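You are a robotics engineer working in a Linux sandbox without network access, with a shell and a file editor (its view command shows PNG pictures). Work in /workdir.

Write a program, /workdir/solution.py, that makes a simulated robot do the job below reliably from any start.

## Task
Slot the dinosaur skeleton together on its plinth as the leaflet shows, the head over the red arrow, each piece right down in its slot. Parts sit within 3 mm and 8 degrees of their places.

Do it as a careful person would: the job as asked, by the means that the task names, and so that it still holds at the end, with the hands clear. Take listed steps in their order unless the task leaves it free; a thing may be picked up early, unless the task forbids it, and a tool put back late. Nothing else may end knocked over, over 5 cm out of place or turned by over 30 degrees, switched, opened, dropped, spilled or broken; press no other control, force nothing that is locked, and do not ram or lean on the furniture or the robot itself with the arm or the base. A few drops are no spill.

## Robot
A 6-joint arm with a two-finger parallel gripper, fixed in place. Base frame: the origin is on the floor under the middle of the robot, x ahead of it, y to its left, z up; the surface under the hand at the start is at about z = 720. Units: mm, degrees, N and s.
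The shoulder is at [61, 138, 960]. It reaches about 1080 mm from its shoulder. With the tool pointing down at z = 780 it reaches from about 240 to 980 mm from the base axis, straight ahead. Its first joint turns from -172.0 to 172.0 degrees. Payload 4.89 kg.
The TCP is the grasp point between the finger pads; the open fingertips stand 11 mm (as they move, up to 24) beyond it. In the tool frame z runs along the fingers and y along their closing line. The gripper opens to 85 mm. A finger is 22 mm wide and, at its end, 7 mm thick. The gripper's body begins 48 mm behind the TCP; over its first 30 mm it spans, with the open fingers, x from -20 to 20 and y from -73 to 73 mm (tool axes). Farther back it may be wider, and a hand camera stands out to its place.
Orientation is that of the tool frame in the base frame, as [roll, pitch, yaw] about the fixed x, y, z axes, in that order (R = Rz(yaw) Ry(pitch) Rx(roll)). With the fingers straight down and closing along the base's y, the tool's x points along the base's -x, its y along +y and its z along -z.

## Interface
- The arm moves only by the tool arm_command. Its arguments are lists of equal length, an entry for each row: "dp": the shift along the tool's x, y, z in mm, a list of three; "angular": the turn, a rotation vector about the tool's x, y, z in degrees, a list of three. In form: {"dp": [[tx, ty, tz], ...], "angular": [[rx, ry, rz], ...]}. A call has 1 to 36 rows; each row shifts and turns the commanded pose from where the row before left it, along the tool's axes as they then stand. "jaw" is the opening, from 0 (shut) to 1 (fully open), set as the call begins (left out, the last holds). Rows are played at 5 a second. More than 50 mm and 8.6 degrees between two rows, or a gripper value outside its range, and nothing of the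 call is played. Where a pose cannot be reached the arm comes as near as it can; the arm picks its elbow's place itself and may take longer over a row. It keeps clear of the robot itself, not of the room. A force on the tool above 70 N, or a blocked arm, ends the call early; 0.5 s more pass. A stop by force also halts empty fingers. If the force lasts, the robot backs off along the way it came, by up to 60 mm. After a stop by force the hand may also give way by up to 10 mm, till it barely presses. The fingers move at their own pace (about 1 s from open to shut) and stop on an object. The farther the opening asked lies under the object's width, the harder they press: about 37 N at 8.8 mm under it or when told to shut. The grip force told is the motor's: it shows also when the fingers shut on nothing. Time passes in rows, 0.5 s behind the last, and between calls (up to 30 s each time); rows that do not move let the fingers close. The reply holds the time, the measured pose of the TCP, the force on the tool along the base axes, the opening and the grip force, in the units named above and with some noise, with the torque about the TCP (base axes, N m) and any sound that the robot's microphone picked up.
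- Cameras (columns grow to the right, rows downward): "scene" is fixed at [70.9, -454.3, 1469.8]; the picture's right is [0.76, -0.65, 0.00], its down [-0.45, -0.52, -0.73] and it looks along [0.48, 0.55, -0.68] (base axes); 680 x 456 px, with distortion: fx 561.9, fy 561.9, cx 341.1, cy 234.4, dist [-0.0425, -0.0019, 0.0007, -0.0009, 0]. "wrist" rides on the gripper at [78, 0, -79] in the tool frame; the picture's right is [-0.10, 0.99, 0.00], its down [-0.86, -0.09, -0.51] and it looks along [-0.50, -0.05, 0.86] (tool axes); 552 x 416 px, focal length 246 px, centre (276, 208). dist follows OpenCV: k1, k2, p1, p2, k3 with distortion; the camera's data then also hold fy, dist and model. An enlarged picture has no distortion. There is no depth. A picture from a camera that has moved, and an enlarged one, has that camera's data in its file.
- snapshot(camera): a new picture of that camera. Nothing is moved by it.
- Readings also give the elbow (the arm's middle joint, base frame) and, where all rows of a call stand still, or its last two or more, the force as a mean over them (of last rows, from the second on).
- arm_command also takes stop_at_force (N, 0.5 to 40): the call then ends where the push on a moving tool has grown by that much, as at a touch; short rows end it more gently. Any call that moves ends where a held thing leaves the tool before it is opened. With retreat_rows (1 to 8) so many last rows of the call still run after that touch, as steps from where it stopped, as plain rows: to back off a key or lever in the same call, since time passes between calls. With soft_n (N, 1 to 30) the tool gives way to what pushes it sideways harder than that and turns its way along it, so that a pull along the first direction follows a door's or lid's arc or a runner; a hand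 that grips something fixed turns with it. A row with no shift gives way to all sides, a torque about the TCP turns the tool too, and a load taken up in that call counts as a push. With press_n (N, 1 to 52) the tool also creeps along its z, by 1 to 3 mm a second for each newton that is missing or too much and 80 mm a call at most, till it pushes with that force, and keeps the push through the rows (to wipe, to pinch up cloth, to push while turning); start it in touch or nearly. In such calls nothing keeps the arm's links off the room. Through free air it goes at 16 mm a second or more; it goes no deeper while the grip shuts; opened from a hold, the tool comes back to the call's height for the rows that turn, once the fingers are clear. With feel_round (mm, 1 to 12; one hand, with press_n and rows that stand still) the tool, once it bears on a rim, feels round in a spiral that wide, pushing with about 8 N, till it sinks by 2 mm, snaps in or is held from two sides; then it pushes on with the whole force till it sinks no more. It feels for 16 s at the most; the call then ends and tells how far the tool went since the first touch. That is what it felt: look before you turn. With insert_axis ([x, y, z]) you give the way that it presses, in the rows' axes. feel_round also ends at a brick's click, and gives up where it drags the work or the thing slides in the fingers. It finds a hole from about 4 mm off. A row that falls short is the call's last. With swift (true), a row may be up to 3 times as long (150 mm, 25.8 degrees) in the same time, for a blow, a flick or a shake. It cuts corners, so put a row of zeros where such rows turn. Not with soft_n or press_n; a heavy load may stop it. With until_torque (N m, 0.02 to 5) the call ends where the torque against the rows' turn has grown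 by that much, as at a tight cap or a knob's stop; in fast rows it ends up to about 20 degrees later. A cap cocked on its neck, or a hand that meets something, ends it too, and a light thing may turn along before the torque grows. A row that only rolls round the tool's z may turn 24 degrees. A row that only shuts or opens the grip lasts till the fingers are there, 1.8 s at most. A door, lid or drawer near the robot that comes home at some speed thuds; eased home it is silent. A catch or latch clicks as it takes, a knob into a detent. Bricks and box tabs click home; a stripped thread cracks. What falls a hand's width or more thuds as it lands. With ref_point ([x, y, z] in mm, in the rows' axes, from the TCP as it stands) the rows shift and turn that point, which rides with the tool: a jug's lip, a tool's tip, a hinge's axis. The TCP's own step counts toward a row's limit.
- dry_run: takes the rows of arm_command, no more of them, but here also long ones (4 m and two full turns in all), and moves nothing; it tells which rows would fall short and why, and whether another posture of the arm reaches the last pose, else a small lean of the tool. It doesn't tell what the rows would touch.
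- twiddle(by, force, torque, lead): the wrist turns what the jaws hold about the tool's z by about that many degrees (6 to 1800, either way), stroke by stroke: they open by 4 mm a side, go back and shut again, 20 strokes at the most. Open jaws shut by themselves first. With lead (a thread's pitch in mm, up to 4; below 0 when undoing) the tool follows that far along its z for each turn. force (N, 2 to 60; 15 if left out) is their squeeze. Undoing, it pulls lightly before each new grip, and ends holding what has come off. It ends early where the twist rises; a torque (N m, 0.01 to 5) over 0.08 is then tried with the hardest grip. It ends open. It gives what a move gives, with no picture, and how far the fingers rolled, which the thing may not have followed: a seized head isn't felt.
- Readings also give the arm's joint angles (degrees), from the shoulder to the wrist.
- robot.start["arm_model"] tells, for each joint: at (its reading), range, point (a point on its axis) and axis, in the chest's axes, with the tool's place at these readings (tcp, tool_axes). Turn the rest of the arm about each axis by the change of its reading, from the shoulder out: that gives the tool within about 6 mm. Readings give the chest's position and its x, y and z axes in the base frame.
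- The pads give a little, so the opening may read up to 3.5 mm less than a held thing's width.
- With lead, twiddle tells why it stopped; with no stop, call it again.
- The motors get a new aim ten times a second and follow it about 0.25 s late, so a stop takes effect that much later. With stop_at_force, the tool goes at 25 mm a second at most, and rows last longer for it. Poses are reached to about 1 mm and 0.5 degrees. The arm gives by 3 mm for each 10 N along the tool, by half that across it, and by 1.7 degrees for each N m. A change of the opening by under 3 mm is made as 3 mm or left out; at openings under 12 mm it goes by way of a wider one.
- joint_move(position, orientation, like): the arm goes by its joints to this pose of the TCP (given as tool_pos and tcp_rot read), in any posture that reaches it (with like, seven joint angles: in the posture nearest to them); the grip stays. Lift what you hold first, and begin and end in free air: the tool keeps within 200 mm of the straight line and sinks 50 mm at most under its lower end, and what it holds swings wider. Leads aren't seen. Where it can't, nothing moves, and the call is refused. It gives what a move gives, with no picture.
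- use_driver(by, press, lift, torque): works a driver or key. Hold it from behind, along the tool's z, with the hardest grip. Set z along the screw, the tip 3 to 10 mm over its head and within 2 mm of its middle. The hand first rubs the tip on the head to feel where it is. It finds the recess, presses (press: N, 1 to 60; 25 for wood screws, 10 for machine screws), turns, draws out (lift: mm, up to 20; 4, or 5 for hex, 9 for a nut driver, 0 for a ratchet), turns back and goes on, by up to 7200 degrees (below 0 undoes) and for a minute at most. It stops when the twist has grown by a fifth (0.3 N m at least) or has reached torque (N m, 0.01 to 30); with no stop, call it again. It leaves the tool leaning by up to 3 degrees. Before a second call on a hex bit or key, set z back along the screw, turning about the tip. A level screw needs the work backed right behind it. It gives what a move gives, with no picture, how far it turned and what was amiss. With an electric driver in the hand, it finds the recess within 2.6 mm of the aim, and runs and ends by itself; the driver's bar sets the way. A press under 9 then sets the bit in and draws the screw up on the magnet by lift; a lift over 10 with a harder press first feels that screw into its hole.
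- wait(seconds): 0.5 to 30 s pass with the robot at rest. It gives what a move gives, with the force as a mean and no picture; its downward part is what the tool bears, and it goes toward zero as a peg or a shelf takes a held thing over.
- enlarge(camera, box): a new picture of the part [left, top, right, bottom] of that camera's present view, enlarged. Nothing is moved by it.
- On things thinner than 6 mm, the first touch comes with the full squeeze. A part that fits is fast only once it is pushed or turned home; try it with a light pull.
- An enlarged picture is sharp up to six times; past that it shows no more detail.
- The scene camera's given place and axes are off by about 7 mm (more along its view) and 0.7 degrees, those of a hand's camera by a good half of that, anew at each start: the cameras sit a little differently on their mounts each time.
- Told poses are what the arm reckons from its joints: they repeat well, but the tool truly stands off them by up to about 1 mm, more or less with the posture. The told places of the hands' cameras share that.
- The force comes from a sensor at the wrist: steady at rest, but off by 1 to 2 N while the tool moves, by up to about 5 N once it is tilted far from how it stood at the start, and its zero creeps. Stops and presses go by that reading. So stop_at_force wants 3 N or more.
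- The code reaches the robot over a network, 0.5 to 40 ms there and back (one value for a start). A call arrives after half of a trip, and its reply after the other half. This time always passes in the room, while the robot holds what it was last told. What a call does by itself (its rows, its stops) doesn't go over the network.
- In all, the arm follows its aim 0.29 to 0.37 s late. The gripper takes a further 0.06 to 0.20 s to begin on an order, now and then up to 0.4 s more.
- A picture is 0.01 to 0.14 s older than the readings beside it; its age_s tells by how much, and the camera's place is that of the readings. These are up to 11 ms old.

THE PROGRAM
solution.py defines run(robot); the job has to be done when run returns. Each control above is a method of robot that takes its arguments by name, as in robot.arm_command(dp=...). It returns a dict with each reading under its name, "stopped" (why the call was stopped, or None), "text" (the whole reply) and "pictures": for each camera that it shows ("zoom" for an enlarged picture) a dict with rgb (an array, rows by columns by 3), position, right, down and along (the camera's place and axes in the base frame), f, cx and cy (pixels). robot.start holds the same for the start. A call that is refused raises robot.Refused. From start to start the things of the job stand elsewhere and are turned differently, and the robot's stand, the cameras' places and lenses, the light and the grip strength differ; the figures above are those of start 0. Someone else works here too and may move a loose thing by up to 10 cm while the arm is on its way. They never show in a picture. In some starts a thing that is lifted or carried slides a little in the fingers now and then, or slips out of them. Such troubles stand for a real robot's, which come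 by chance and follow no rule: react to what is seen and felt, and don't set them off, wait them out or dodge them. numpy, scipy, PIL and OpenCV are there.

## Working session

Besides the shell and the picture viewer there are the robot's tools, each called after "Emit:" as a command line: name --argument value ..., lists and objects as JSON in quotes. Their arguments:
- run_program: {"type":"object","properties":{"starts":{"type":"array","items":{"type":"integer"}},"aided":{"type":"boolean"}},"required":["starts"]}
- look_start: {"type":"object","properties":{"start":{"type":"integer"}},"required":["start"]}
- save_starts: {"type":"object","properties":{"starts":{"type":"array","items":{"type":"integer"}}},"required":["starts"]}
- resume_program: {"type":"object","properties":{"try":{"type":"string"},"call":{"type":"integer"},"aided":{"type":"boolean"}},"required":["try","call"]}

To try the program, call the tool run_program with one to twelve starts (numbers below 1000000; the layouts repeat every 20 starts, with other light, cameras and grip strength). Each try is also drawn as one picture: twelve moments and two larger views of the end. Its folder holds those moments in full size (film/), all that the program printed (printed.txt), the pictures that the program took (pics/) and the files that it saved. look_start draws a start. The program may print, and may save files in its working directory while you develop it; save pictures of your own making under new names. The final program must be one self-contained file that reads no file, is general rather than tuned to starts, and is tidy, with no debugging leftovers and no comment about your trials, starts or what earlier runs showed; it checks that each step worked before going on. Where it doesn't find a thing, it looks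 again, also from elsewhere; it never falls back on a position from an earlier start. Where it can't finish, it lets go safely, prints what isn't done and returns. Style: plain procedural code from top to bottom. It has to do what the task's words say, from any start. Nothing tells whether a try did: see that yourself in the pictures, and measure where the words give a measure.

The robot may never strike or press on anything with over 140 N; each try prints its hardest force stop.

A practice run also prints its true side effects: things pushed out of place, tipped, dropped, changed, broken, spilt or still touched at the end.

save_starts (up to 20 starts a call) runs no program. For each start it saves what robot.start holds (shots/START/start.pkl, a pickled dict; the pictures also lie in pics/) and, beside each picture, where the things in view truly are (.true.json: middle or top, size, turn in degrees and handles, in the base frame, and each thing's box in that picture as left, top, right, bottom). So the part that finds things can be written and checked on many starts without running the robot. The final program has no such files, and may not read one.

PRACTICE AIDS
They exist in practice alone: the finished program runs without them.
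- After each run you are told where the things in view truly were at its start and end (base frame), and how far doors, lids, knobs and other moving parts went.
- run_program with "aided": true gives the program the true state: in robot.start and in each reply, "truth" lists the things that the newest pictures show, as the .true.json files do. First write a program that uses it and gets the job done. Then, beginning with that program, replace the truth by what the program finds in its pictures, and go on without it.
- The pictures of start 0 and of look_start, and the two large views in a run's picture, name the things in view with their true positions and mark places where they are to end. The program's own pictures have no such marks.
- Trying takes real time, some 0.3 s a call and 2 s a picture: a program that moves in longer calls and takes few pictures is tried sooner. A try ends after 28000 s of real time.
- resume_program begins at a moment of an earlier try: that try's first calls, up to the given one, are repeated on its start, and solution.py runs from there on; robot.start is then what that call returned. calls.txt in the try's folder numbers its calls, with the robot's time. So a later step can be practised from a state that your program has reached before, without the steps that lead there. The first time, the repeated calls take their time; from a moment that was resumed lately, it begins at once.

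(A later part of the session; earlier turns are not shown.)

```bash
cd /workdir && cat src/60_find*
```

```text
# ---------------------------------------------------------------- finding loose pieces

def hsv_of(view):
    if "hsv" not in view:
        view["hsv"] = cv2.cvtColor(cv2.GaussianBlur(view["rgb"], (0, 0), 0.8) / 255,
                                   cv2.COLOR_RGB2HSV)
    return view["hsv"].transpose(2, 0, 1)


def colour_mask(view, kind):
    """Where a view has the colour of a kind of piece."""
    hue, saturation, _ = hsv_of(view)
    hue_from, hue_to, palest, deepest = COLOURS[kind]
    return ((hue - hue_from) % 360 <= hue_to - hue_from) & (palest <= saturation) & (
        saturation <= deepest)


def colour_share(job, body, views):
    """The share of a body's visible face that has its colour, and the share that is visible."""
    shape, hits, counts = KIT[body["kind"]], 0, []
    for view in views:
        placing = placing_of(job, body, view)
        side = np.sign(apply(np.linalg.inv(placing), camera_pose(view)[:3, 3])[2])
        points = apply(placing, shape["face"] + side * (shape["half"] + 0.1) * Z)
        points = points[unhidden(job, body, view, points)]
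        hits += look_up(colour_mask(view, body["kind"]), project(view, points)[0]).sum()
        counts.append(len(points))
    return hits / max(sum(counts), 1), max(counts) / len(shape["face"])


def survey(job):
    """Pictures the whole board with both cameras."""
    work, views, plinth_views = job["work"], [], []
    stations = list(zip([-20, 45, -60, 45, -60, 45, -60, 45, -20], range(-400, 401, 100)))
    if apply(inverse(work), tool_pose(job)[:3, 3])[1] > 0:
        stations.reverse()
    for across, along in stations:
        travel(job, work @ pointing_down((across, along, 225), 0), settle=2, jaw=1)
        views.append(look(job, "wrist"))
        if abs(along) == 400:
            far_half = [(x, y, z) for x in (-140, 160) for y in (0, -along) for z in (0, 90)]
            views.append(look(job, "scene", apply(work, far_half)))
            plinth_views.append(look(job, "scene", corners_of(job, job["plinth"]), margin=40))
    job["scene usable"] = job.get("scene usable") or calibrate_scene_camera(job, plinth_views)
    job["survey"] = [view for view in views
                     if view and (job["scene usable"] or view["mount"] is job["mounts"]["wrist"])]


def grid_points(job, height):
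    """The grid's points, in the base frame, at a height over the board."""
    layer = GRID_CELL * np.indices((*GRID_SIZE[:2], 1))[..., 0].transpose(1, 2, 0)
    return apply(job["work"], layer + (*GRID_CORNER[:2], height))


def uncovered(job, view):
    """A mask of what the hand and the known pieces leave free of a view."""
    rows, columns = np.indices(np.array(view["rgb"].shape[:2]) // 8 + 1)
    rays = (8 * np.c_[columns.ravel(), rows.ravel()] + 4 - view["centre"]) / view["f"]
    points = apply(camera_pose(view), 3000 * np.c_[rays, np.ones(len(rays))])
    eye = camera_pose(view)[:3, 3]
    hidden = np.any([hidden_by(shape, placing, points, eye) for shape, placing in view["hand"]], 0)
    pixels = np.dstack(np.indices(view["rgb"].shape[:2])[::-1])
    mask = ~look_up(hidden.reshape(rows.shape), pixels // 8) & in_picture(view, pixels)
    mask = mask.astype(np.uint8)
    for body in job["skeleton"][1:] + job["loose"]:
        shape, placing = KIT[body["kind"]], placing_of(job, body, view)
        for z in np.linspace(-shape["half"], shape["half"], 7):
            outline = project(view, apply(placing, np.insert(shape["outline"], 2, z, 1)))[0]
            cv2.fillPoly(mask, [np.round(outline).astype(np.int32)], 0)
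    return mask


def evidence_in(view):
    """For each pixel, in percent: its nearness to an edge along each tangent, and its colours."""
    if "evidence" not in view:
        rows, columns = np.indices(view["rgb"].shape[:2])
        rays = (np.dstack([columns, rows]) - view["centre"]) / view["f"]
        layers = []
        for tangent in TANGENTS @ camera_pose(view)[:3, :3]:
            x, y = (tangent[:2] - tangent[2] * rays).transpose(2, 0, 1)
            gap = edge_distances(view)[rows, columns, direction_bin(y, -x)].astype(np.float32)
            layers.append(np.clip(1.3 - gap / 3, 0, 1))
        layers += [colour_mask(view, kind) for kind in COLOURS] + [np.ones(rows.shape)]
        view["evidence"] = np.dstack([(100 * layer).astype(np.uint8) for layer in layers])
    return view["evidence"]


def chart(job):
    """The survey's mean evidence at each point of the grid, apart from the known pieces."""
    images = [evidence_in(view) * uncovered(job, view)[..., None] for view in job["survey"]]
    levels = []
    for level in range(GRID_SIZE[2]):
        points = grid_points(job, GRID_CORNER[2] + level * GRID_CELL)
        total = sum(look_up(image, project(view, points)[0]).astype(np.float32)
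                    for view, image in zip(job["survey"], images))
        levels.append((100 * total / (total[..., -1:] + 70)).astype(np.uint8))
    return np.stack(levels, 2)


def probes(job, kind, turns):
    """Where, for each turn of a piece, the survey should show its edges and colour, or should not.

    Gives offsets in grid cells from the piece's origin, and the evidence's channels.
    """
    shape, colour = KIT[kind], len(TANGENTS) + list(COLOURS).index(kind)
    rim = shape["edges"][shape["edges"][:, 1, 2] == 0]
    rim, face = rim[np.random.default_rng(0).permutation(len(rim))[:90]], shape["face"][:30]
    points = np.vstack([rim[:, 0], face, rim[:30, 0] + 6 * (rim[:30, 2] + rim[:30, 3])])
    channels = np.full((len(turns), len(points)), colour)
    channels[:, :90] = abs(rim[:, 1] @ (TANGENTS @ turns).transpose(0, 2, 1)).argmax(2)
    return points @ turns.transpose(0, 2, 1) * job["scale"] / GRID_CELL, channels


def credit(cells, normals):
    """Discounts guesses off the board, and those seen edge-on, which would fit any straight edge."""
    places = cells * GRID_CELL + GRID_CORNER
    facing = abs((unit(((-80, 0, 300) - places) * (1, 0, 1)) * normals).sum(1))
    off_board = (abs(places[:, :2]) > np.array(BOARD_SIZE) / 2).any(1)
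    return np.minimum(0.6 + facing + abs(normals[..., 1]), 1) * (1 - 0.12 * off_board)


def postures(kind, fallen):
    """Turns that a loose piece may have in the work frame: standing, or also lying and leaning."""
    if not fallen:
        yaws = np.arange(0, 360, 0.25) if kind == "backbone" else np.arange(0, 180, 0.5)
        angles = np.c_[yaws, 0 * yaws + 90, 0 * yaws]
    else:
        random, count = np.random.default_rng(0), 20000
        angles = random.uniform(-180, 180, (count, 3))
        angles[::2, 1] = random.normal(0, 18, count // 2) + random.choice([0, 180], count // 2)
        level = slice(None) if kind == "backbone" else slice(1, None, 4)
        angles[level, 2] *= 0.04
    return Rotation.from_euler("ZXZ", angles, degrees=True).as_matrix()


def rough_guesses(job, evidence, kind, fallen):
    """Tries each posture with a point of the piece's rim on each of the likeliest edge points."""
    strides, colour = np.array(evidence.strides[:3]), len(TANGENTS) + list(COLOURS).index(kind)
    seeds = []
    for channel in range(len(TANGENTS)):
        likely = evidence[..., channel] * np.minimum(evidence[..., colour] + 15.0, 50)
        seeds.append(np.c_[np.unravel_index(np.argpartition(-likely, 4000, None)[:4000], GRID_SIZE)])
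    lowest, highest = (-12, 150) if fallen else (-3, 6)
    found = {}
    for turns in np.array_split(postures(kind, fallen), 20):
        for axes, offsets, channels in zip(turns, *probes(job, kind, turns)):
            anchor = job["random"].integers(90)
            cells = seeds[channels[anchor]]
            foot = (KIT[kind]["outline"] @ axes[2, :2]).min() * job["scale"] + GRID_CORNER[2]
            foot = foot + (cells[:, 2] - offsets[anchor, 2]) * GRID_CELL
            cells = cells[(foot > lowest) & (foot < highest)]
            steps = np.round(offsets - offsets[anchor]).astype(int) @ strides + channels
            first = evidence.take(cells @ strides + steps[:16, None], mode="wrap").sum(0, np.int16)
            cells = cells[np.argsort(first, kind="stable")[-40:]]
            scores = evidence.take((cells @ strides)[:, None] + steps, mode="wrap") @ PROBE_WEIGHTS
            middles = cells - offsets[anchor] + offsets.mean(0)
            scores *= credit(middles, axes[:, 2])
            for k in np.argsort(-scores)[:2 if fallen else 20]:
                guess = scores[k], axes, cells[k] - offsets[anchor]
                found.setdefault(tuple(middles[k, :2] // 8), []).append(guess)
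    best = [guess for group in found.values() for guess in best_first(group)[:6 if fallen else 3]]
    return best_first(best)[:500]


def best_first(entries):
    return sorted(entries, key=lambda entry: -entry[0])


def piece_guesses(job, kind, fallen, count):
    """The likeliest poses of a loose piece by the survey, each bettered in small random steps."""
    evidence, random = chart(job), job["random"]
    scores, turns, origins = map(np.array, zip(*rough_guesses(job, evidence, kind, fallen)))
    middle = KIT[kind]["face"].mean(0) * job["scale"] / GRID_CELL
    swing = np.array([5, 1, 1] if kind == "backbone" else [5, 5, 5]) * (1 if fallen else Y)
    for size in np.linspace(1, 0.2, 150):
        twists, steps = size * random.normal(size=(2, len(turns), 3))
        tried = turns @ Rotation.from_rotvec(swing * twists, degrees=True).as_matrix()
        moved = origins + (turns - tried) @ middle + steps * (0.6, 0.6, 0.6 * fallen)
        offsets, channels = probes(job, kind, tried)
        cells = np.round(offsets + moved[:, None]).astype(int) @ evidence.strides[:3]
        new = evidence.take(cells + channels, mode="wrap") @ PROBE_WEIGHTS
        new *= credit(moved + tried @ middle, tried[..., 2])
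        better = new > scores
        scores[better], turns[better], origins[better] = new[better], tried[better], moved[better]
    places = [job["work"] @ pose(axes, origin * GRID_CELL + GRID_CORNER)
              for axes, origin in zip(turns, origins)]
    return distinct([{"kind": kind, "pose": place, "merit": score / 100, "held": False}
                     for place, score in zip(places, scores)], count)


def distinct(pieces, count):
    """The best few of some guesses at a piece, without those that repeat a better one."""
    kept = []
    for piece in sorted(pieces, key=lambda piece: -piece["merit"]):
        if len(kept) < count and all(distance(piece["kind"], piece["pose"], other["pose"]) > 15
                                     for other in kept):
            kept.append(piece)
    return kept


def distance(kind, first, second):
    """How far apart two poses put a piece's outline, at most; its symmetry is allowed for."""
    outline = np.c_[KIT[kind]["outline"], 0 * KIT[kind]["outline"][:, 0]]
    ways = [1] if kind in ("backbone", "plinth") else [1, -1]
    return min(np.linalg.norm(apply(first, outline) - apply(second, outline * (way, 1, 1)),
                              axis=1).max() for way in ways)


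def upright(piece):
    return piece["pose"][2, 1] > 0.985


def fit_loose(job, piece, views, span):
    """Fits a loose piece near its last pose, and says how well it shows there (0 to 1)."""
    middle = KIT[piece["kind"]]["face"].mean(0) * job["scale"]
    board, long = job["work"][2, 3], piece["kind"] == "backbone"
    racked = upright(piece) and corners_of(job, piece)[:, 2].min() < board + 7
    piece["hidden below"] = board + RACK_HEIGHT * job["scale"] if racked and not long else -np.inf
    spans = np.array([span, 2.5, span, 3, 8, 1] if racked else [span, span, span, 12, 12, 8])
    spans = np.minimum(spans, [99, 99, 99, 99, 1.5, 1.5]) if long else spans
    align(job, piece, views, spans, middle, count=1500)
    refine(job, [piece], views, [free(piece, 0.7 * spans, middle)])
    return support(job, piece, views) * min(0.7 + colour_share(job, piece, views)[0], 1)


def best_views(job, piece):
    """The views of the survey that show most of a piece's face."""
    ranked = []
    for view in job["survey"]:
        placing = placing_of(job, piece, view)
        eye = apply(np.linalg.inv(placing), camera_pose(view)[:3, 3])
        points = apply(placing, KIT[piece["kind"]]["face"] + np.sign(eye[2]) * 3.1 * Z)
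        sharpness = view["f"] / project(view, points)[1].mean()
        trust = 1 if view["mount"] is job["mounts"]["wrist"] else 0.5
        shown = unhidden(job, piece, view, points).mean() ** 2
        ranked.append((trust * shown * min(abs(unit(eye)[2]), 0.5) * min(sharpness, 1), view))
    return [view for _, view in best_first(ranked)[:4]]


def loose_pieces(job, kind, fallen, count):
    """What the survey shows that may be a loose piece of this kind, the clearest first."""
    found = piece_guesses(job, kind, fallen, 30 if fallen else 10)
    for piece in found:
        piece["merit"] = (piece["merit"] + fit_loose(job, piece, best_views(job, piece), 5)) / 2
    return distinct([piece for piece in found if piece["merit"] > 0.55], count)


def take_stock(job):
    """Surveys the board and notes the standing pieces that are still to be slotted in."""
    survey(job)
    job["loose"] = []
    wanted = [kind for kind, _ in STEPS[len(job["skeleton"]) - 1:]]
    for kind in COLOURS:
        if kind in wanted:
            job["loose"] += loose_pieces(job, kind, False, wanted.count(kind))
    note("stock", len(wanted), [p["kind"][:2] + "%.0f" % (100 * p["merit"]) for p in job["loose"]])  #D


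def without(bodies, piece):
    return [body for body in bodies if body is not piece]


def inspect(job, piece):
    """Measures a loose piece from several sides; False, and it is forgotten, if it is not there."""
    middle, ahead = corners_of(job, piece).mean(0), job["work"][:3, 0]
    middle[2] = clear_height(job)
    side = unit(piece["pose"][:3, 2] * (1, 1, 0)) if upright(piece) else job["work"][:3, 1]
    side = 85 * side * np.copysign(1, side @ (tool_pose(job)[:3, 3] - middle))
    outward = 60 * ahead * np.sign(ahead @ (middle - job["work"][:3, 3]))
    job["loose"], piece["views"] = without(job["loose"], piece), []
    for offset in (side, -side) if upright(piece) else (side, outward, -side):
        station = middle + offset - 30 * ahead
        station -= ahead * max(ahead @ (station - job["work"][:3, 3]) - LEAFLET_FOOT - 30, 0)
        travel(job, pointing_down(station, heading(ahead)), settle=2, jaw=1)
        piece["views"] += filter(None, [look(job, "wrist", corners_of(job, piece), margin=20)])
    merit = fit_loose(job, piece, piece["views"], 8) if piece["views"] else 0
    note("inspect", piece["kind"], piece["merit"], merit, six(inverse(job["work"]) @ piece["pose"]), bodies=[piece], views=piece["views"], job=job)  #D
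    if merit > 0.62:
        job["loose"].append(piece)
    return merit > 0.62


def find_piece(job, kind, lost):
    """A loose piece of this kind, measured from close by; one that was lost is sought first."""
    for look_again in (lost, True, True):
        strays = []
        if look_again:
            take_stock(job)
            strays = loose_pieces(job, kind, True, 3)
        known = [piece for piece in job["loose"] if piece["kind"] == kind]
        for piece in strays + known if lost else known + strays:
            if inspect(job, piece):
                return piece
    return None
```

```bash
cd /workdir && cat src/70_pick*
```

```text
# ---------------------------------------------------------------- planning grips and ways

def hip_of(job, leg):
    """The end of a placed leg's slot."""
    return apply(placing_of(job, leg, None), crossings(leg["kind"], 0).max() * Y)


def seat_of(job, piece):
    """Where a piece is to end, given where the parts beneath it now stand."""
    kind, along, scale = piece["kind"], piece["along"], job["scale"]
    built = {body["kind"]: body["pose"] for body in job["skeleton"]}
    floor = built["plinth"] @ shift(0, 0, (PLINTH_SIZE[2] / 2 - PLINTH_SLOT_DEPTH) * scale)
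    if kind in LEGS:
        return floor @ shift(along * scale, 0, 0) @ pose(np.c_[Y, Z, X])
    if kind == "backbone":
        hip = scale * crossings("foreleg", 0).max()
        fore, hind = apply(inverse(floor), [hip_of(job, leg) for leg in job["skeleton"][1:3]])
        along, across, _ = (fore + hind) / 2
        place = shift(0 if "backbone" in built else along, across, hip)
        return floor @ place @ turn(heading(fore - hind) * Z) @ turn(90 * X)
    foot = crossings("backbone", along).max() - crossings(kind, 0).min()
    return built["backbone"] @ shift(along * scale, foot * scale, 0) @ turn(90 * Y)


def map_surroundings(job, piece):
    """Notes points on all that stands round a piece, and the board's largest free spots."""
    ground, dark, seen = grid_points(job, 8), 0, 0
    for view in job["survey"]:
        _, saturation, value = hsv_of(view)
        pixels, shows = project(view, ground)[0], uncovered(job, view)
        dark = dark + look_up(shows * (saturation < 0.3) * (value < 0.45), pixels)
        seen = seen + look_up(shows, pixels)
    inset = (np.array(BOARD_SIZE) / 2 - abs(apply(inverse(job["work"]), ground)[..., :2])).min(2)
    racks = ((2 * dark < seen) & (inset > 22)).astype(np.uint8)
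    racks = cv2.morphologyEx(racks, cv2.MORPH_OPEN, np.ones((3, 3))) > 0
    leaflet = [(LEAFLET_FOOT + z / 2, y, z) for y in range(-340, 341, 12) for z in range(30, 270, 12)]
    points = [ground[::2, ::2][racks[::2, ::2]], apply(job["work"], leaflet)]
    for body in without(job["skeleton"] + job["loose"], piece):
        shape = KIT[body["kind"]]
        points.append(apply(placing_of(job, body, None),
                            np.vstack([shape["edges"][::3, 0], shape["face"] + shape["half"] * Z])))
    job["obstacles"], job["spots"] = np.vstack(points), []
    room = cv2.distanceTransform(((2 * dark > seen) & (inset > 0)).astype(np.uint8), cv2.DIST_L2, 3)
    for _ in range(3):
        job["spots"].append(ground.reshape(-1, 3)[room.argmax()] - 8 * Z)
        room[np.linalg.norm(ground - job["spots"][-1], axis=2) < 120] = 0


def clashes(job, plates, floor):
    """How many obstacle points lie in these plates; reaching under the floor counts as many."""
    count = 0
    for shape, placing in plates:
        points = job["obstacles"]
        points = points[abs(points @ placing[:3, 2] - placing[:3, 3] @ placing[:3, 2]) < shape["half"]]
        local = apply(inverse(placing), points)[:, :2]
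        count += inside(shape, local[((local > shape["low"]) & (local < shape["high"])).all(1)]).sum()
        lowest = (shape["sides"][0] @ placing[2, :2]).min() - shape["half"] * abs(placing[2, 2])
        count += 200 * (placing[2, 3] + lowest < floor)
    return count


def lean_of(tool):
    return np.degrees(np.arccos(np.clip(-tool[2, 2], -1, 1)))


def awkwardness(job, piece, grip, place):
    """What speaks against having the hand at this grip while the piece rests at a place."""
    tool = place @ inverse(grip["held"])
    yaw = abs(wrapped(tool_yaw(tool) - heading(job["work"][:3, 0])))
    if lean_of(tool) > STEEPEST_LEAN or yaw > 135:
        return np.inf
    lowest = corners_of(job, dict(piece, pose=place, held=False))[:, 2].min()
    floor, back = min(job["work"][2, 3] - 5, lowest - 8), tool @ shift(0, 0, -grip["approach"])
    stages = (tool, back, shift(0, 0, 40) @ back, shift(0, 0, 80) @ back)
    return yaw / 100 + sum(clashes(job, arm_plates(stage, grip["opening"], 2), floor)
                           for stage in stages)


def squared(place):
    """The upright axes that are nearest to a standing piece's."""
    return turn((heading(place[:3, 2]) + 90) * Z) @ turn(90 * X)


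def between_pads(tool, place):
    """A piece's pose in the tool frame once the pads have squared and centred it."""
    held = inverse(tool) @ place
    normal, up = Y * np.sign(held[1, 2]), unit(held[:3, 1] * (1, 0, 1))
    return pose(np.c_[np.cross(up, normal), up, normal], held[:3, 3] * (1, 0, 1))


def face_grips(job, piece):
    """The grips on a piece's faces, from its top, with which it can be slotted in.

    A backbone that lies flat, with room beneath, is tipped up by the lower finger as the jaws shut.
    """
    kind, place, scale, openings = piece["kind"], piece["pose"], job["scale"], (22, 13)
    short = np.degrees(np.arccos(min(place[2, 1], 1))) - STEEPEST_LEAN + 1
    if kind == "backbone" and 0 < short < 40:
        tipping = np.array([0, 0, 0, short * np.sign(place[2, 2]), 0, 0])
        place, openings = nudged(place, tipping, -12 * scale * Y), (22 + 1.4 * short,)
    axes = squared(place) if upright(piece) else pose(place[:3, :3])
    grips = []
    for (x, y), lean, way, opening in product(GRIPS[kind], (0, -15, 15, -30, 30), (1, -1), openings):
        tool = (shift(*apply(place, (x * scale, y * scale, 0))) @ axes @ turn(lean * Z)
                @ pose(np.c_[way * X, way * Z, -Y]) @ shift(0, 0, -fingertip_reach(THICKNESS)))
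        grips.append({"held": inverse(tool) @ piece["pose"], "pinch": False, "width": THICKNESS,
                      "opening": opening, "approach": (KIT[kind]["high"][1] - y) * scale + 10,
                      "cost": abs(lean) / 10 + 4 * (opening < 22)})
    return grips


def edge_grips(job, piece):
    """The pinches on a fallen piece's edges, with the pads' low corners at its lower face."""
    kind, scale, grips = piece["kind"], job["scale"], []
    normal, pinches = np.copysign(1, piece["pose"][2, 2]) * Z, PINCHES[kind]
    if kind != "backbone":
        pinches = pinches + [(-x, y, -angle, width) for x, y, angle, width in pinches if x]
    leans = (0, 20, -20, 35, -35, 48, -48, 65, -65, 85, -85)
    for pinch, lean, way in product(pinches, leans, (1, -1)):
        x, y, angle, width = pinch
        closing = way * apply(turn(angle * Z), X)
        fingers = apply(turn(lean * closing), -normal)
        side = np.cross(closing, fingers)
        side *= np.copysign(1, side @ normal)
        tips = np.array([x, y, 0]) * scale + min(abs(lean) / 3.5, 10) * side * (1, 1, 0)
        tips += (11 * side @ normal - 2.3) * normal
        tool = pose(np.c_[np.cross(closing, fingers), closing, fingers], tips)
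        grips.append({"held": inverse(tool @ shift(0, 0, -fingertip_reach(width * scale))),
                      "pinch": True, "width": width * scale, "opening": min(width * scale + 11, 85),
                      "approach": 30, "cost": 8 + pinches.index(pinch) % len(PINCHES[kind])})
    return grips


def resting_places(job, kind):
    """Where a piece can be put down for a better grip, each with a cost.

    A cross piece is stood on a free spot, or else laid flat there. The backbone is too long for
    that: it is laid across the legs.
    """
    shape, scale, axes = KIT[kind], job["scale"], pose(job["work"][:3, :3])
    lying = [shift(0, 0, shape["half"] * scale) @ turn(angle * Y)
             @ shift(*-shape["face"].mean(0) * scale) for angle in (0, 180)]
    if kind == "backbone":
        tops = [apply(placing_of(job, leg, None), KIT[leg["kind"]]["high"][1] * Y)
                for leg in job["skeleton"][1:3]]
        bed = shift(*np.mean(tops, 0)) @ pose(work_frame(job)[:3, :3]) @ turn(90 * Z)
        return [(0, bed @ posture @ shift(shape["face"][:, 0].mean() + 12, 0, 0)) for posture in lying]
    postures = [(0, turn(yaw * Z) @ turn(90 * X)) for yaw in range(0, 360, 45)]
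    postures += [(15, turn(yaw * Z) @ posture) for yaw in (90, -90) for posture in lying]
    return [(cost, shift(*spot) @ axes @ posture) for spot in job["spots"] for cost, posture in postures]


def best_places(job, piece, grip):
    """The few best resting places for a piece in this grip, each with a cost."""
    places = [(cost + awkwardness(job, piece, grip, place) + lean_of(place @ inverse(grip["held"])) / 40, place)
              for cost, place in resting_places(job, piece["kind"])]
    return [entry for entry in sorted(places, key=lambda entry: entry[0])[:3] if entry[0] < 100]


def plan_grip(job, piece):
    """The best grip on a loose piece, with a resting place if it is a pinch; None if none will do."""
    map_surroundings(job, piece)
    plans = []
    for grip in face_grips(job, piece) + edge_grips(job, piece):
        if upright(piece) and any(cost < grip["cost"] for cost, _ in plans):
            continue
        grip["tool"] = piece["pose"] @ inverse(grip["held"])
        cost = grip["cost"] + awkwardness(job, piece, grip, piece["pose"])
        cost += 12 * sum(distance("horns", grip["tool"], tool) < 10 for tool in job["failed grips"])
        if cost < 150:
            places = best_places(job, piece, grip) if grip["pinch"] else [(0, None)]
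            plans += [(cost + extra, dict(grip, place=place)) for extra, place in places]
    for cost, grip in sorted(plans, key=lambda plan: plan[0])[:40]:
        held = dict(piece, pose=grip["held"])
        end = grip["place"] @ inverse(grip["held"]) if grip["pinch"] else tool_for(job, held, HOVER)
        note("plan", cost, grip["pinch"], grip["width"], grip["opening"], "lean", lean_of(grip["tool"]), lean_of(end), "yaw", tool_yaw(grip["tool"]), tool_yaw(end), apply(inverse(job["work"]), end[:3, 3]))  #D
        if in_reach(job, grip["tool"], shift(0, 0, 80) @ grip["tool"], shift(0, 0, 80) @ end, end):
            return grip
    return None


def low_route(job, piece, start, end):
    """Tool poses that carry a held piece from start to end, as low as the things about allow."""
    shape, scale, board = KIT[piece["kind"]], job["scale"], job["work"][2, 3]
    size, middle = (shape["high"] - shape["low"]) * scale, (shape["high"] + shape["low"]) * scale / 2
    load = plate(rectangle(0, *(size + 14)) + middle, THICKNESS + 12)
    outline = apply(piece["pose"], np.insert(shape["outline"] * scale, 2, 0, 1))

    def crowding(tool):
        plates = arm_plates(tool, piece["width"], 4) + [(load, tool @ piece["pose"])]
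        return clashes(job, plates, board)

    def at_height(tool, height):
        return shift(0, 0, board + height - apply(tool, outline)[:, 2].min()) @ tool

    def in_lane(tool, lane):
        across = apply(inverse(job["work"]) @ tool, outline)[:, 0].mean()
        return shift(*(lane - across) * job["work"][:3, 0]) @ tool

    ways = [[start, in_lane(start, lane), in_lane(end, lane), in_lane(end, max(lane, -105)), end]
            for lane in LANES]
    if abs((end - start)[:3, 3] @ job["work"][:3, 1]) < 120 or piece["kind"] == "backbone":
        ways.append([start, pose(start[:3, :3], end[:3, 3]), end])
    routes = []
    for way in ways:
        cost, poses, allowed = 0, [start], crowding(start)
        for first, last in zip(way, way[1:]):
            path = path_between(*(at_height(tool, CARRYING_HEIGHT) for tool in (first, last)), 9, 3)
            rise = max(start[2, 3] - path[0][2, 3], 0) if first is start else 0
            for tool in path:
                while crowding(shift(0, 0, rise) @ tool) > allowed and rise < 200:
                    rise += 6
            corners = [at_height(tool, CARRYING_HEIGHT + rise) for tool in (first, last)]
            cost += len(path) * (1 + rise / 30) ** 2
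            cost += 20 * sum(map(crowding, path_between(poses[-1], corners[0], 30)))
            poses, allowed = poses + corners, crowding(corners[1])
        routes.append((cost, poses + [end]))
    poses = min(routes, key=lambda route: route[0])[1]
    note("route", [c for c, _ in routes], [apply(inverse(job["work"]) @ t, outline).min(0)[2].round() for t in poses[1:-1:2]])  #D
    return [tool for before, tool in zip(poses, poses[1:]) if distance("horns", before, tool) > 0.5]


# ---------------------------------------------------------------- taking and putting down

def holding(job, piece):
    return -4 < job["reading"]["opening"] - piece["width"] < (3 if piece["width"] < 7 else 6)


def still_there(job, piece):
    """Looks at a piece from just over it, and betters its pose by that view."""
    view = look(job, "wrist", corners_of(job, piece))
    if not view:
        return False
    refine(job, [piece], piece["views"] + [view], [free(piece, [2, 1, 2, 1, 2, 0.7])], (6, 4, 2))
    seen = dict(piece)
    job["loose"] = without(job["loose"], piece)
    refine(job, [seen], [view], [free(seen, [1, 1, 1, 1, 1, 0.7])], (6, 4, 2))
    shows = support(job, seen, [view]) > 0.3
    note("seen", support(job, seen, [view]), distance(piece["kind"], seen["pose"], piece["pose"]), bodies=[seen], views=[view], job=job)  #D
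    job["loose"].append(piece)
    return shows


def grasp(job, piece, grip):
    """Brings the fingers round a loose piece and shuts them; False if they do not hold it then."""
    back = shift(0, 0, -grip["approach"])
    travel(job, grip["tool"] @ back, settle=2, jaw=grip["opening"] / 85)
    if not still_there(job, piece):
        return False
    tool = pose(grip["tool"][:3, :3], (piece["pose"] @ inverse(grip["held"]))[:3, 3])
    if grip["pinch"]:
        swing = fingertip_reach(grip["width"]) - fingertip_reach(grip["opening"])
        arrived = move(job, tool @ shift(0, 0, swing - 3), step=3, stop_at_force=4)
        if arrived:
            touched = not move(job, tool @ shift(0, 0, swing + 3), step=0.7, stop_at_force=3)
            note("  touch", touched, six(inverse(tool) @ tool_pose(job)), job["reading"]["force"])  #D
            move(job, tool_pose(job) @ shift(0, 0, -swing - touched))
    else:
        arrived = move(job, tool @ back, tool, step=5, stop_at_force=6)
    if arrived:
        set_jaws(job, 0)
    piece["width"] = grip["width"]
    note("grip", job["reading"]["opening"], job["reading"]["gripper_force"], job["reading"]["force"], six(inverse(tool) @ tool_pose(job)))  #D
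    if arrived and holding(job, piece):
        return True
    job["failed grips"].append(tool)
    set_jaws(job, grip["opening"])
    move(job, tool @ back, step=8)
    return False


def fetch(job, piece, grip):
    """Takes a loose piece and carries it over its slot or resting place; False if it is not there."""
    held = grip["held"] if grip["pinch"] else between_pads(grip["tool"], piece["pose"])
    carried = dict(piece, pose=held, width=grip["width"])
    if grip["pinch"]:
        end = shift(0, 0, CARRYING_HEIGHT) @ grip["place"] @ inverse(held)
    else:
        end = tool_for(job, carried, HOVER)
    rest = piece["pose"]
    lift = max(job["work"][2, 3] + CARRYING_HEIGHT - corners_of(job, piece)[:, 2].min(), 12)
    route = low_route(job, carried, shift(0, 0, lift) @ grip["tool"], end)
    if not grasp(job, piece, grip):
        return False
    tool = tool_pose(job)
    held = inverse(tool) @ piece["pose"] if grip["pinch"] else between_pads(tool, piece["pose"])
    piece.update(pose=held, held=True)
    if move_by(job, lift * Z, step=8) and holding(job, piece):
        move(job, *route, settle=2)
    note("lift", job["reading"]["opening"], apply(inverse(job["work"]), tool_pose(job)[:3, 3]), (job["reading"]["stopped"] or "")[:60])  #D
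    if not holding(job, piece):
        piece.update(pose=rest, held=False)
    return piece["held"]


def put_down(job, piece, place, opening):
    """Lowers the held piece onto its resting place and lets go."""
    views, pads = both_views(job, corners_of(job, piece), 20), apply(inverse(piece["pose"]), 20 * Z)
    _b = piece["pose"]  #D
    spans = np.array([3, 3, 3, 8, 2, 3] if piece["kind"] == "backbone" else [3, 3, 3, 8, 6, 10])
    align(job, piece, views, spans, pads)
    refine(job, [piece], views, [free(piece, spans / 2, pads)], (6, 4, 3, 2, 2))
    note("inhand", [support(job, piece, [v]) for v in views], six(inverse(_b) @ piece["pose"]), bodies=[piece], views=views, job=job)  #D
    tool = place @ inverse(piece["pose"])
    if move(job, shift(0, 0, 4) @ tool, step=4, stop_at_force=4):
        move(job, shift(0, 0, -4) @ tool, step=0.6, stop_at_force=3)
    note("down", (tool_pose(job) - tool)[:3, 3], turn_of(inverse(tool) @ tool_pose(job)), job["reading"]["force"])  #D
    piece.update(pose=tool_pose(job) @ piece["pose"], held=False)
    set_jaws(job, opening)
    move(job, tool_pose(job) @ shift(0, 0, -45), step=8)
```

```bash
cd /workdir && cat src/80_place* src/90_run*
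```

```text
# ---------------------------------------------------------------- measuring the skeleton

def both_views(job, points, margin):
    cameras = ["wrist", "scene"] if job["scene usable"] else ["wrist"]
    return [view for view in (look(job, camera, points, margin) for camera in cameras) if view]


def carry_along(job, number, before):
    """Moves the later parts of the skeleton as this part has moved from the pose before."""
    for body in job["skeleton"][number + 1:]:
        if not body["held"]:
            body["pose"] = job["skeleton"][number]["pose"] @ inverse(before) @ body["pose"]


def track_plinth(job):
    """Measures the plinth anew; False if it does not show near its place."""
    plinth, before = job["plinth"], job["plinth"]["pose"]
    views = both_views(job, corners_of(job, plinth), 20)
    align(job, plinth, views, [8, 8, 0, 0, 0, 3], count=1500)
    refine(job, [plinth], views, [free(plinth, [3, 3, 0.3, 0.01, 0.01, 2]),
                                  free(job["mounts"]["scene"], [0.4, 0.4, 0.4, 1e-3, 1e-3, 1e-3])])
    carry_along(job, 0, before)
    note("plinth", [support(job, plinth, [v]) for v in views], six(inverse(before) @ plinth["pose"])[[0, 1, 2, 5]], bodies=[plinth], views=views, job=job)  #D
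    return support(job, plinth, views) > 0.5


def locate_plinth(job):
    """Follows the plinth, which stands loose, and seeks it if it has gone; False if it is not found.

    The tool ends where it stood against the plinth.
    """
    plinth, scale, scene = job["plinth"], job["scale"], job["mounts"]["scene"]["pose"]
    station, height = inverse(plinth["pose"]) @ tool_pose(job), plinth["pose"][2, 3]
    if track_plinth(job):
        return True
    job["mounts"]["scene"]["pose"] = scene
    travel(job, job["work"] @ pointing_down((0, 0, 320), 0), load=110, settle=2)
    found = find_plinth(job, height + scale * PLINTH_SIZE[2] / 2)
    job["scale"], before = scale, plinth["pose"]
    if found:
        plinth["pose"] = shift(*found["pose"][:2, 3], height) @ turn(heading(found["pose"][:3, 0]) * Z)
        carry_along(job, 0, before)
    travel(job, plinth["pose"] @ station, load=110, settle=2)
    return track_plinth(job)


def overhangs(piece):
    """Whether a piece's place is beyond the legs, so that a push on it rocks the backbone."""
    return abs(piece["along"]) > LEG_PLACE


def hip_at(job, end):
    """The backbone's joint with a leg, in the backbone's axes; end is positive toward the head."""
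    return np.sign(end) * LEG_PLACE * job["scale"] * X


def follow_backbone(job, end, rock=4):
    """Refits the backbone, which may have rocked by so many degrees on the leg at one end."""
    backbone = job["skeleton"][3]
    before, hip = backbone["pose"], hip_at(job, end)
    views = both_views(job, corners_of(job, backbone), 10 + 2 * rock)
    align(job, backbone, views, rock * np.array([0.6, 0.2, 0, 0, 0.2, 1]), hip, count=200 * rock)
    refine(job, [backbone], views, [free(backbone, [2, 0.7, 0.2, 0.5, 0.5, 2], hip)], (4, 2, 2))
    carry_along(job, 3, before)
    note("    bb", off_seat(job, backbone, hip), off_seat(job, backbone, -hip), [support(job, backbone, [v]) for v in views], bodies=[backbone], views=views, job=job)  #D
    return views


def measure_joint(job, piece):
    """Measures how the piece sits in the fingers, and the parts beneath that it slots into."""
    bearers = job["skeleton"][1:3] if piece["kind"] == "backbone" else job["skeleton"][3:4]
    corners = corners_of(job, piece)
    views = both_views(job, np.vstack([corners, corners - 35 * Z]), 20)
    pads = apply(inverse(piece["pose"]), 15 * Z)
    _b = [b["pose"] for b in [piece] + bearers]  #D
    align(job, piece, views[1:], [5, 5, 0, 0, 0, 8], pads)
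    freedoms = [free(piece, [3, 3, 0.3, 0.3, 0.15, 3], pads)]
    freedoms += [free(body, [0.5, 0.2, 0.3, 0.8, 0.15, 0.15]) for body in bearers]
    refine(job, [piece] + bearers, views, freedoms, (6, 4, 3, 2, 2))
    for b, b0 in zip([piece] + bearers, _b): note("joint", b["kind"], [support(job, b, [v]) for v in views], six(inverse(b0) @ b["pose"]))  #D
    note(None, bodies=[piece] + bearers, views=views, job=job)  #D


def joint_of(job, piece):
    """The point, in a piece's axes, that comes to bear on its seat."""
    if piece["kind"] in (*LEGS, "backbone"):
        return np.zeros(3)
    return crossings(piece["kind"], 0).min() * job["scale"] * Y


def off_seat(job, piece, point=None):
    """How far a piece's joint stands from its seat: sideways, up the slot and out of its plane."""
    point = joint_of(job, piece) if point is None else point
    place = tool_pose(job) @ piece["pose"] if piece["held"] else piece["pose"]
    return apply(inverse(seat_of(job, piece)) @ place, point) - point


# ---------------------------------------------------------------- slotting a piece in

def tool_for(job, piece, height):
    """The tool pose that holds a piece so far over its seat; a symmetric one may face either way."""
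    place = seat_of(job, piece) @ shift(0, height, 0)
    turns = (0,) if piece["kind"] == "backbone" else (0, 180)
    ahead = heading(job["work"][:3, 0])
    return min((place @ turn(angle * Y) @ inverse(piece["pose"]) for angle in turns),
               key=lambda tool: abs(wrapped(tool_yaw(tool) - ahead)))


def load_on(job, piece):
    """The force on the held piece, in the axes of its seat."""
    return (job["reading"]["force"] - job["idle force"]) @ seat_of(job, piece)[:3, :3]


def _state(job, piece, what):  #D
    note("  " + what, off_seat(job, piece), load_on(job, piece), np.degrees(seat_of(job, piece)[2, 2]), (job["reading"]["stopped"] or "")[:50])  #D
def enter_plinth(job, piece):
    """Gets a leg's feet into their slot, which has no lead-in; False if they stay on its rim.

    The leg leans, so that the low edge of its feet dips into the slot. Under a light push it slides
    up to the slot's wall and is then righted.
    """
    rim = PLINTH_SLOT_DEPTH * job["scale"]
    mouth = tool_for(job, piece, rim + 1.5) @ piece["pose"]
    rows = [(-1.8, 10)] * 5 + [(offset, 10) for offset in np.linspace(-1.2, 4, 9)]
    rows += zip(np.linspace(4, 0.5, 11), np.linspace(10, 0, 11))
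    poses = [mouth @ shift(0, 0, offset) @ turn(lean * X) @ inverse(piece["pose"])
             for offset, lean in rows]
    move(job, poses[0], step=5)
    move(job, *poses[1:], settle=3, press_n=4.5)
    _state(job, piece, "enter")  #D
    return off_seat(job, piece)[1] < rim - 1.5


def enter_joint(job, piece):
    """Lowers the held piece halfway into its joint; False if it meets the rim instead."""
    move(job, tool_for(job, piece, JOINT_DEPTH + 3), step=5)
    move(job, tool_for(job, piece, 13), step=1.5, stop_at_force=12)
    _state(job, piece, "enter")  #D
    return off_seat(job, piece)[1] < 18


def stroke(job, piece, depth):
    """Moves the held piece so far down its slot, giving way to side loads.

    Where the push rocks the backbone, the hand leans and shifts with it, or the piece would jam.
    """
    tool, seat = tool_pose(job), seat_of(job, piece)
    joint, across = apply(tool @ piece["pose"], joint_of(job, piece)), seat[:3, 0]
    aside, lean = np.clip(0.2 * load_on(job, piece), -0.8, 0.8), 0
    if overhangs(piece):
        swing = off_seat(job, job["skeleton"][3], piece["along"] * X)[2]
        aside += np.clip([0.5 * swing, 0, -0.7 * off_seat(job, piece)[2]], -1.5, 1.5)
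        lean = across @ turn_of(tool_for(job, piece, 0) @ inverse(tool))
    step = seat[:3, :3] @ (aside[0], -depth, aside[2])
    move(job, shift(*(joint + step)) @ turn(lean * across) @ shift(*-joint) @ tool)


def push_home(job, piece):
    """Pushes the held piece down its tight slot in short strokes, until it bears on its seat."""
    longest, deepest, hardest = (2.2, -0.3, 17) if overhangs(piece) else (2.5, -1.2, 25)
    last_gap = last_push = np.inf
    for _ in range(40):
        push = load_on(job, piece)[1]
        if push * (abs(piece["along"]) - LEG_PLACE) > ROCKING_TORQUE:
            follow_backbone(job, piece["along"])
        _state(job, piece, "push")  #D
        gap = off_seat(job, piece)[1]
        bears = gap < 1.3 and last_gap - gap < 0.4 and (push > last_push + 1 or overhangs(piece))
        if bears or gap < deepest or push > hardest or not holding(job, piece):
            return
        stroke(job, piece, np.clip(gap, 1.2, longest))
        last_gap, last_push = gap, push


def ease_off(job, piece):
    """Takes the push off a seated piece, and leads a rocked backbone back down to its other leg."""
    if not overhangs(piece):
        move_by(job, ARM_GIVE * max(load_on(job, piece)[1] - 4, 0) * Z)
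        return
    backbone, relief = job["skeleton"][3], shift(0, 0, ARM_GIVE * (load_on(job, piece)[1] - 1))
    before, seat = backbone["pose"], seat_of(job, backbone)
    rock = np.clip(0.7 * turn_of(inverse(seat) @ before)[2], -5.5, 5.5)
    backbone["pose"] = nudged(seat, np.array([0, 0, 0, 0, 0, rock]), hip_at(job, piece["along"]))
    carry_along(job, 3, before)
    move(job, relief @ backbone["pose"] @ inverse(before) @ tool_pose(job), step=1.5)
    _state(job, piece, "ease")  #D


def free_opening(piece):
    """How far the jaws can open round a piece that stands among its neighbours."""
    return 10 if piece["kind"].endswith("rib") else 13


def let_go(job, piece):
    """Leaves a piece in its slot and draws the fingers off it."""
    piece.update(pose=tool_pose(job) @ piece["pose"], held=False)
    set_jaws(job, free_opening(piece))
    move_by(job, 45 * piece["pose"][:3, 1], step=8, settle=0)


def slot_in(job, piece):
    """Pushes the piece that is held over its slot home and lets go; False if it does not go in."""
    for _ in range(3):
        if not (holding(job, piece) and locate_plinth(job)):
            break
        job["idle force"] = np.array(job["reading"]["force"])
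        measure_joint(job, piece)
        if (enter_plinth if piece["kind"] in LEGS else enter_joint)(job, piece):
            push_home(job, piece)
            ease_off(job, piece)
            let_go(job, piece)
            return True
        move(job, tool_for(job, piece, HOVER), step=5, settle=2)
    return False


# ---------------------------------------------------------------- checking and pressing home

def grip_from_above(job, piece, point):
    """The tool pose with the fingertips on the faces of a placed piece, at a point in its axes."""
    ahead = heading(job["work"][:3, 0])
    yaw = ahead + wrapped(2 * (heading(piece["pose"][:3, 2]) + 90 - ahead)) / 2
    return pointing_down(apply(piece["pose"], point) + fingertip_reach(THICKNESS) * Z, yaw)


def close_on(job, piece, grip, opening):
    """Goes down to a grip on a placed piece and shuts the jaws; False if they do not hold it then."""
    travel(job, grip @ shift(0, 0, -40), settle=2, jaw=opening / 85)
    job["idle force"], piece["width"] = np.array(job["reading"]["force"]), THICKNESS
    if move(job, grip, step=3, stop_at_force=5):
        set_jaws(job, 0)
    note("  regrip", job["reading"]["opening"], job["reading"]["force"])  #D
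    if holding(job, piece):
        return True
    set_jaws(job, opening)
    move(job, grip @ shift(0, 0, -45), step=8, settle=2)
    return False


def hover_over(job, along):
    """Brings the hand camera over a place along the skeleton."""
    x, y, _ = apply(job["plinth"]["pose"], along * job["scale"] * X)
    ahead = heading(job["work"][:3, 0])
    travel(job, pointing_down((x, y, clear_height(job)), ahead), settle=2)


def reseat_backbone(job, end, views):
    """Grips the backbone's top edge over one leg, guides it into that leg and pushes it down."""
    backbone, leg, scale = job["skeleton"][3], job["skeleton"][1 if end > 0 else 2], job["scale"]
    place, seat, hip = backbone["pose"], seat_of(job, backbone), hip_at(job, end)
    align(job, leg, views, [0, 0, 0, 6, 0, 0], count=100)
    refine(job, [leg], views, [free(leg, [0.1, 0.1, 0.2, 3, 0.2, 0.05])])
    astray = (hip_of(job, leg) - apply(place, hip - 11 * scale * Y)) * (1, 1, 0)
    aside, gap, _ = off_seat(job, backbone, hip)
    note("  leg", off_seat(job, leg, 92 * Y), astray, [support(job, leg, [v]) for v in views], bodies=[leg], views=views, job=job)  #D
    grip = grip_from_above(job, backbone, hip + 16 * scale * Y)
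    if close_on(job, backbone, grip, 26):
        if gap > 9:
            move(job, shift(0, 0, 2) @ grip, shift(*(astray + 2 * Z)) @ grip, step=1.5)
            move(job, shift(*(astray + (7 - gap) * Z)) @ grip, step=1.2, stop_at_force=8)
        home = seat @ shift(-np.clip(aside / 2, -0.8, 0.8), 0, 0) @ inverse(place) @ grip
        note("  entered", (tool_pose(job) - home)[:3, 3], job["reading"]["force"], (job["reading"]["stopped"] or "")[:50])  #D
        move(job, shift(0, 0, -5.5) @ home, step=1.2, stop_at_force=18)
        note("  reseat", (tool_pose(job) - home)[:3, 3], job["reading"]["force"], (job["reading"]["stopped"] or "")[:50])  #D
        ease_off(job, backbone)
        set_jaws(job, 20)


def settle_backbone(job, end):
    """Sees that the backbone is right down in both legs, with these upright; False if it is not."""
    backbone = job["skeleton"][3]
    for allowed in (1.2, 1.2, 1.4, 1.6, 2.0, 2.5):
        hover_over(job, -30 * np.sign(end))
        locate_plinth(job)
        views = follow_backbone(job, end, 10)
        offsets = {end: off_seat(job, backbone, hip_at(job, end)) for end in (1, -1)}
        higher = max(offsets, key=lambda end: offsets[end][1])
        note("BACK", *offsets.values())  #D
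        if abs(offsets[higher][0]) < allowed and offsets[higher][1] < allowed:
            return True
        reseat_backbone(job, higher, views)
    return False


def measure_placed(job, piece):
    """Measures a placed piece against the part that it slots into; False if it does not show."""
    hover_over(job, piece["along"] + 60 * np.sign(piece["along"]))
    bearer, joint = job["skeleton"][0 if piece["kind"] in LEGS else 3], joint_of(job, piece)
    piece["pose"] = seat_of(job, piece) @ shift(0, max(off_seat(job, piece)[1], 0), 0)
    views = [dict(view, mount=dict(view["mount"]))
             for view in both_views(job, corners_of(job, piece), 40)]
    cameras = [free(view["mount"], [0.7, 0.7, 0.4, 1e-3, 1e-3, 1e-3]) for view in views]
    refine(job, [bearer], views, cameras, (4, 2))
    align(job, piece, views, [0, 5, 0.5, 5, 2, 2], joint, count=1500)
    refine(job, [bearer, piece], views, [free(piece, [0.2, 2, 0.3, 2, 1.5, 1.5], joint), *cameras])
    note("CHECK", piece["kind"], off_seat(job, piece), turn_of(inverse(seat_of(job, piece)) @ piece["pose"]), [support(job, piece, [v]) for v in views], bodies=[piece, bearer], views=views, job=job)  #D
    return max(support(job, piece, [view]) for view in views) > 0.45


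def settle_piece(job, piece):
    """Sees that a placed piece is right down, and pushes again if not; False if it is not then."""
    kind, along = piece["kind"], piece["along"]
    if kind == "backbone":
        return settle_backbone(job, 1)
    for allowed in (1.8, 2.0, 2.3, 2.6):
        if overhangs(piece) and not settle_backbone(job, along):
            return False
        if not measure_placed(job, piece):
            return False
        if off_seat(job, piece)[1] < allowed:
            return True
        grip = grip_from_above(job, piece, np.append(GRIPS[kind][0], 0) * job["scale"])
        if close_on(job, piece, grip, free_opening(piece)):
            piece.update(pose=between_pads(tool_pose(job), piece["pose"]), held=True)
            push_home(job, piece)
            ease_off(job, piece)
            let_go(job, piece)
    return False


# ---------------------------------------------------------------- the job

def engaged(job, piece):
    """Whether a piece that was found loose stands in its own slot."""
    aside, gap, astray = off_seat(job, piece)
    near = distance(piece["kind"], piece["pose"], seat_of(job, piece)) < gap + 12
    return near and gap < 20 and np.hypot(aside, astray) < 4


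def handle(job, piece):
    """Slots a loose piece in, or else puts it where it can be taken better; True if it is in."""
    grip = plan_grip(job, piece)
    if not (grip and fetch(job, piece, grip)):
        return False
    if grip["pinch"]:
        put_down(job, piece, grip["place"], grip["opening"])
        return False
    if slot_in(job, piece):
        return True
    if holding(job, piece):
        place = parking_place(job, piece)
        over = shift(0, 0, CARRYING_HEIGHT) @ place @ inverse(piece["pose"])
        move(job, *low_route(job, piece, tool_pose(job), over), settle=2)
        put_down(job, piece, place, 22)
    else:
        piece.update(pose=tool_pose(job) @ piece["pose"], held=False)
    return False


def parking_place(job, piece):
    """A free place on the board for a piece that is held upright over the skeleton."""
    spot = apply(job["work"], -125 * X) if piece["kind"] == "backbone" else job["spots"][0]
    foot = KIT[piece["kind"]]["low"][1] * job["scale"]
    return shift(*spot - foot * Z) @ squared(tool_pose(job) @ piece["pose"])


def add_piece(job, kind, along):
    """Finds a piece of this kind and slots it in at its place; False if that cannot be done."""
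    piece, job["failed grips"] = None, []
    for _ in range(12):
        if not (piece and inspect(job, piece)):
            piece = find_piece(job, kind, lost=piece is not None)
        if not piece:
            return False
        piece["along"] = along
        in_its_slot = engaged(job, piece)
        if in_its_slot or handle(job, piece):
            job["loose"] = without(job["loose"], piece)
            job["skeleton"].append(piece)
            seen_home = in_its_slot and kind != "backbone" and off_seat(job, piece)[1] < 1.5
            if settle_piece(job, piece) or seen_home:
                return True
            job["skeleton"].pop()
    return False


def set_up(job):
    """Finds the plinth, calibrates the cameras on it and finds the pieces; False if that fails."""
    for _ in range(3):
        job.update(scale=1.0, mounts={"wrist": {"pose": pose()}, "scene": {"pose": pose()}})
        job["plinth"] = find_plinth(job, PLINTH_TOP_GUESS)
        if job["plinth"] and calibrate_hand_camera(job):
            job.update(work=work_frame(job), skeleton=[job["plinth"]])
            take_stock(job)
            note("scale", 1000 * job["scale"], "permille", job["scene usable"], six(job["plinth"]["pose"]))  #D
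            return True
        move(job, pointing_down((450, 0, PLINTH_TOP_GUESS + 340), 0))
    return False


def run(robot):
    job = {"robot": robot, "reading": robot.start, "skeleton": [], "loose": []}
    globals()["JOB"] = job  #D
    job["hand camera"] = inverse(tool_pose(job)) @ told_pose(robot.start["pictures"]["wrist"])
    if not set_up(job):
        print("Not done: the plinth could not be found and measured, so no piece is slotted in.")
        return
    for number, (kind, along) in enumerate(STEPS):
        if not add_piece(job, kind, along):
            print("Not slotted in:", ", ".join(kind for kind, _ in STEPS[number:]))
            break
    move_by(job, (clear_height(job) + 60 - tool_pose(job)[2, 3]) * Z)
```

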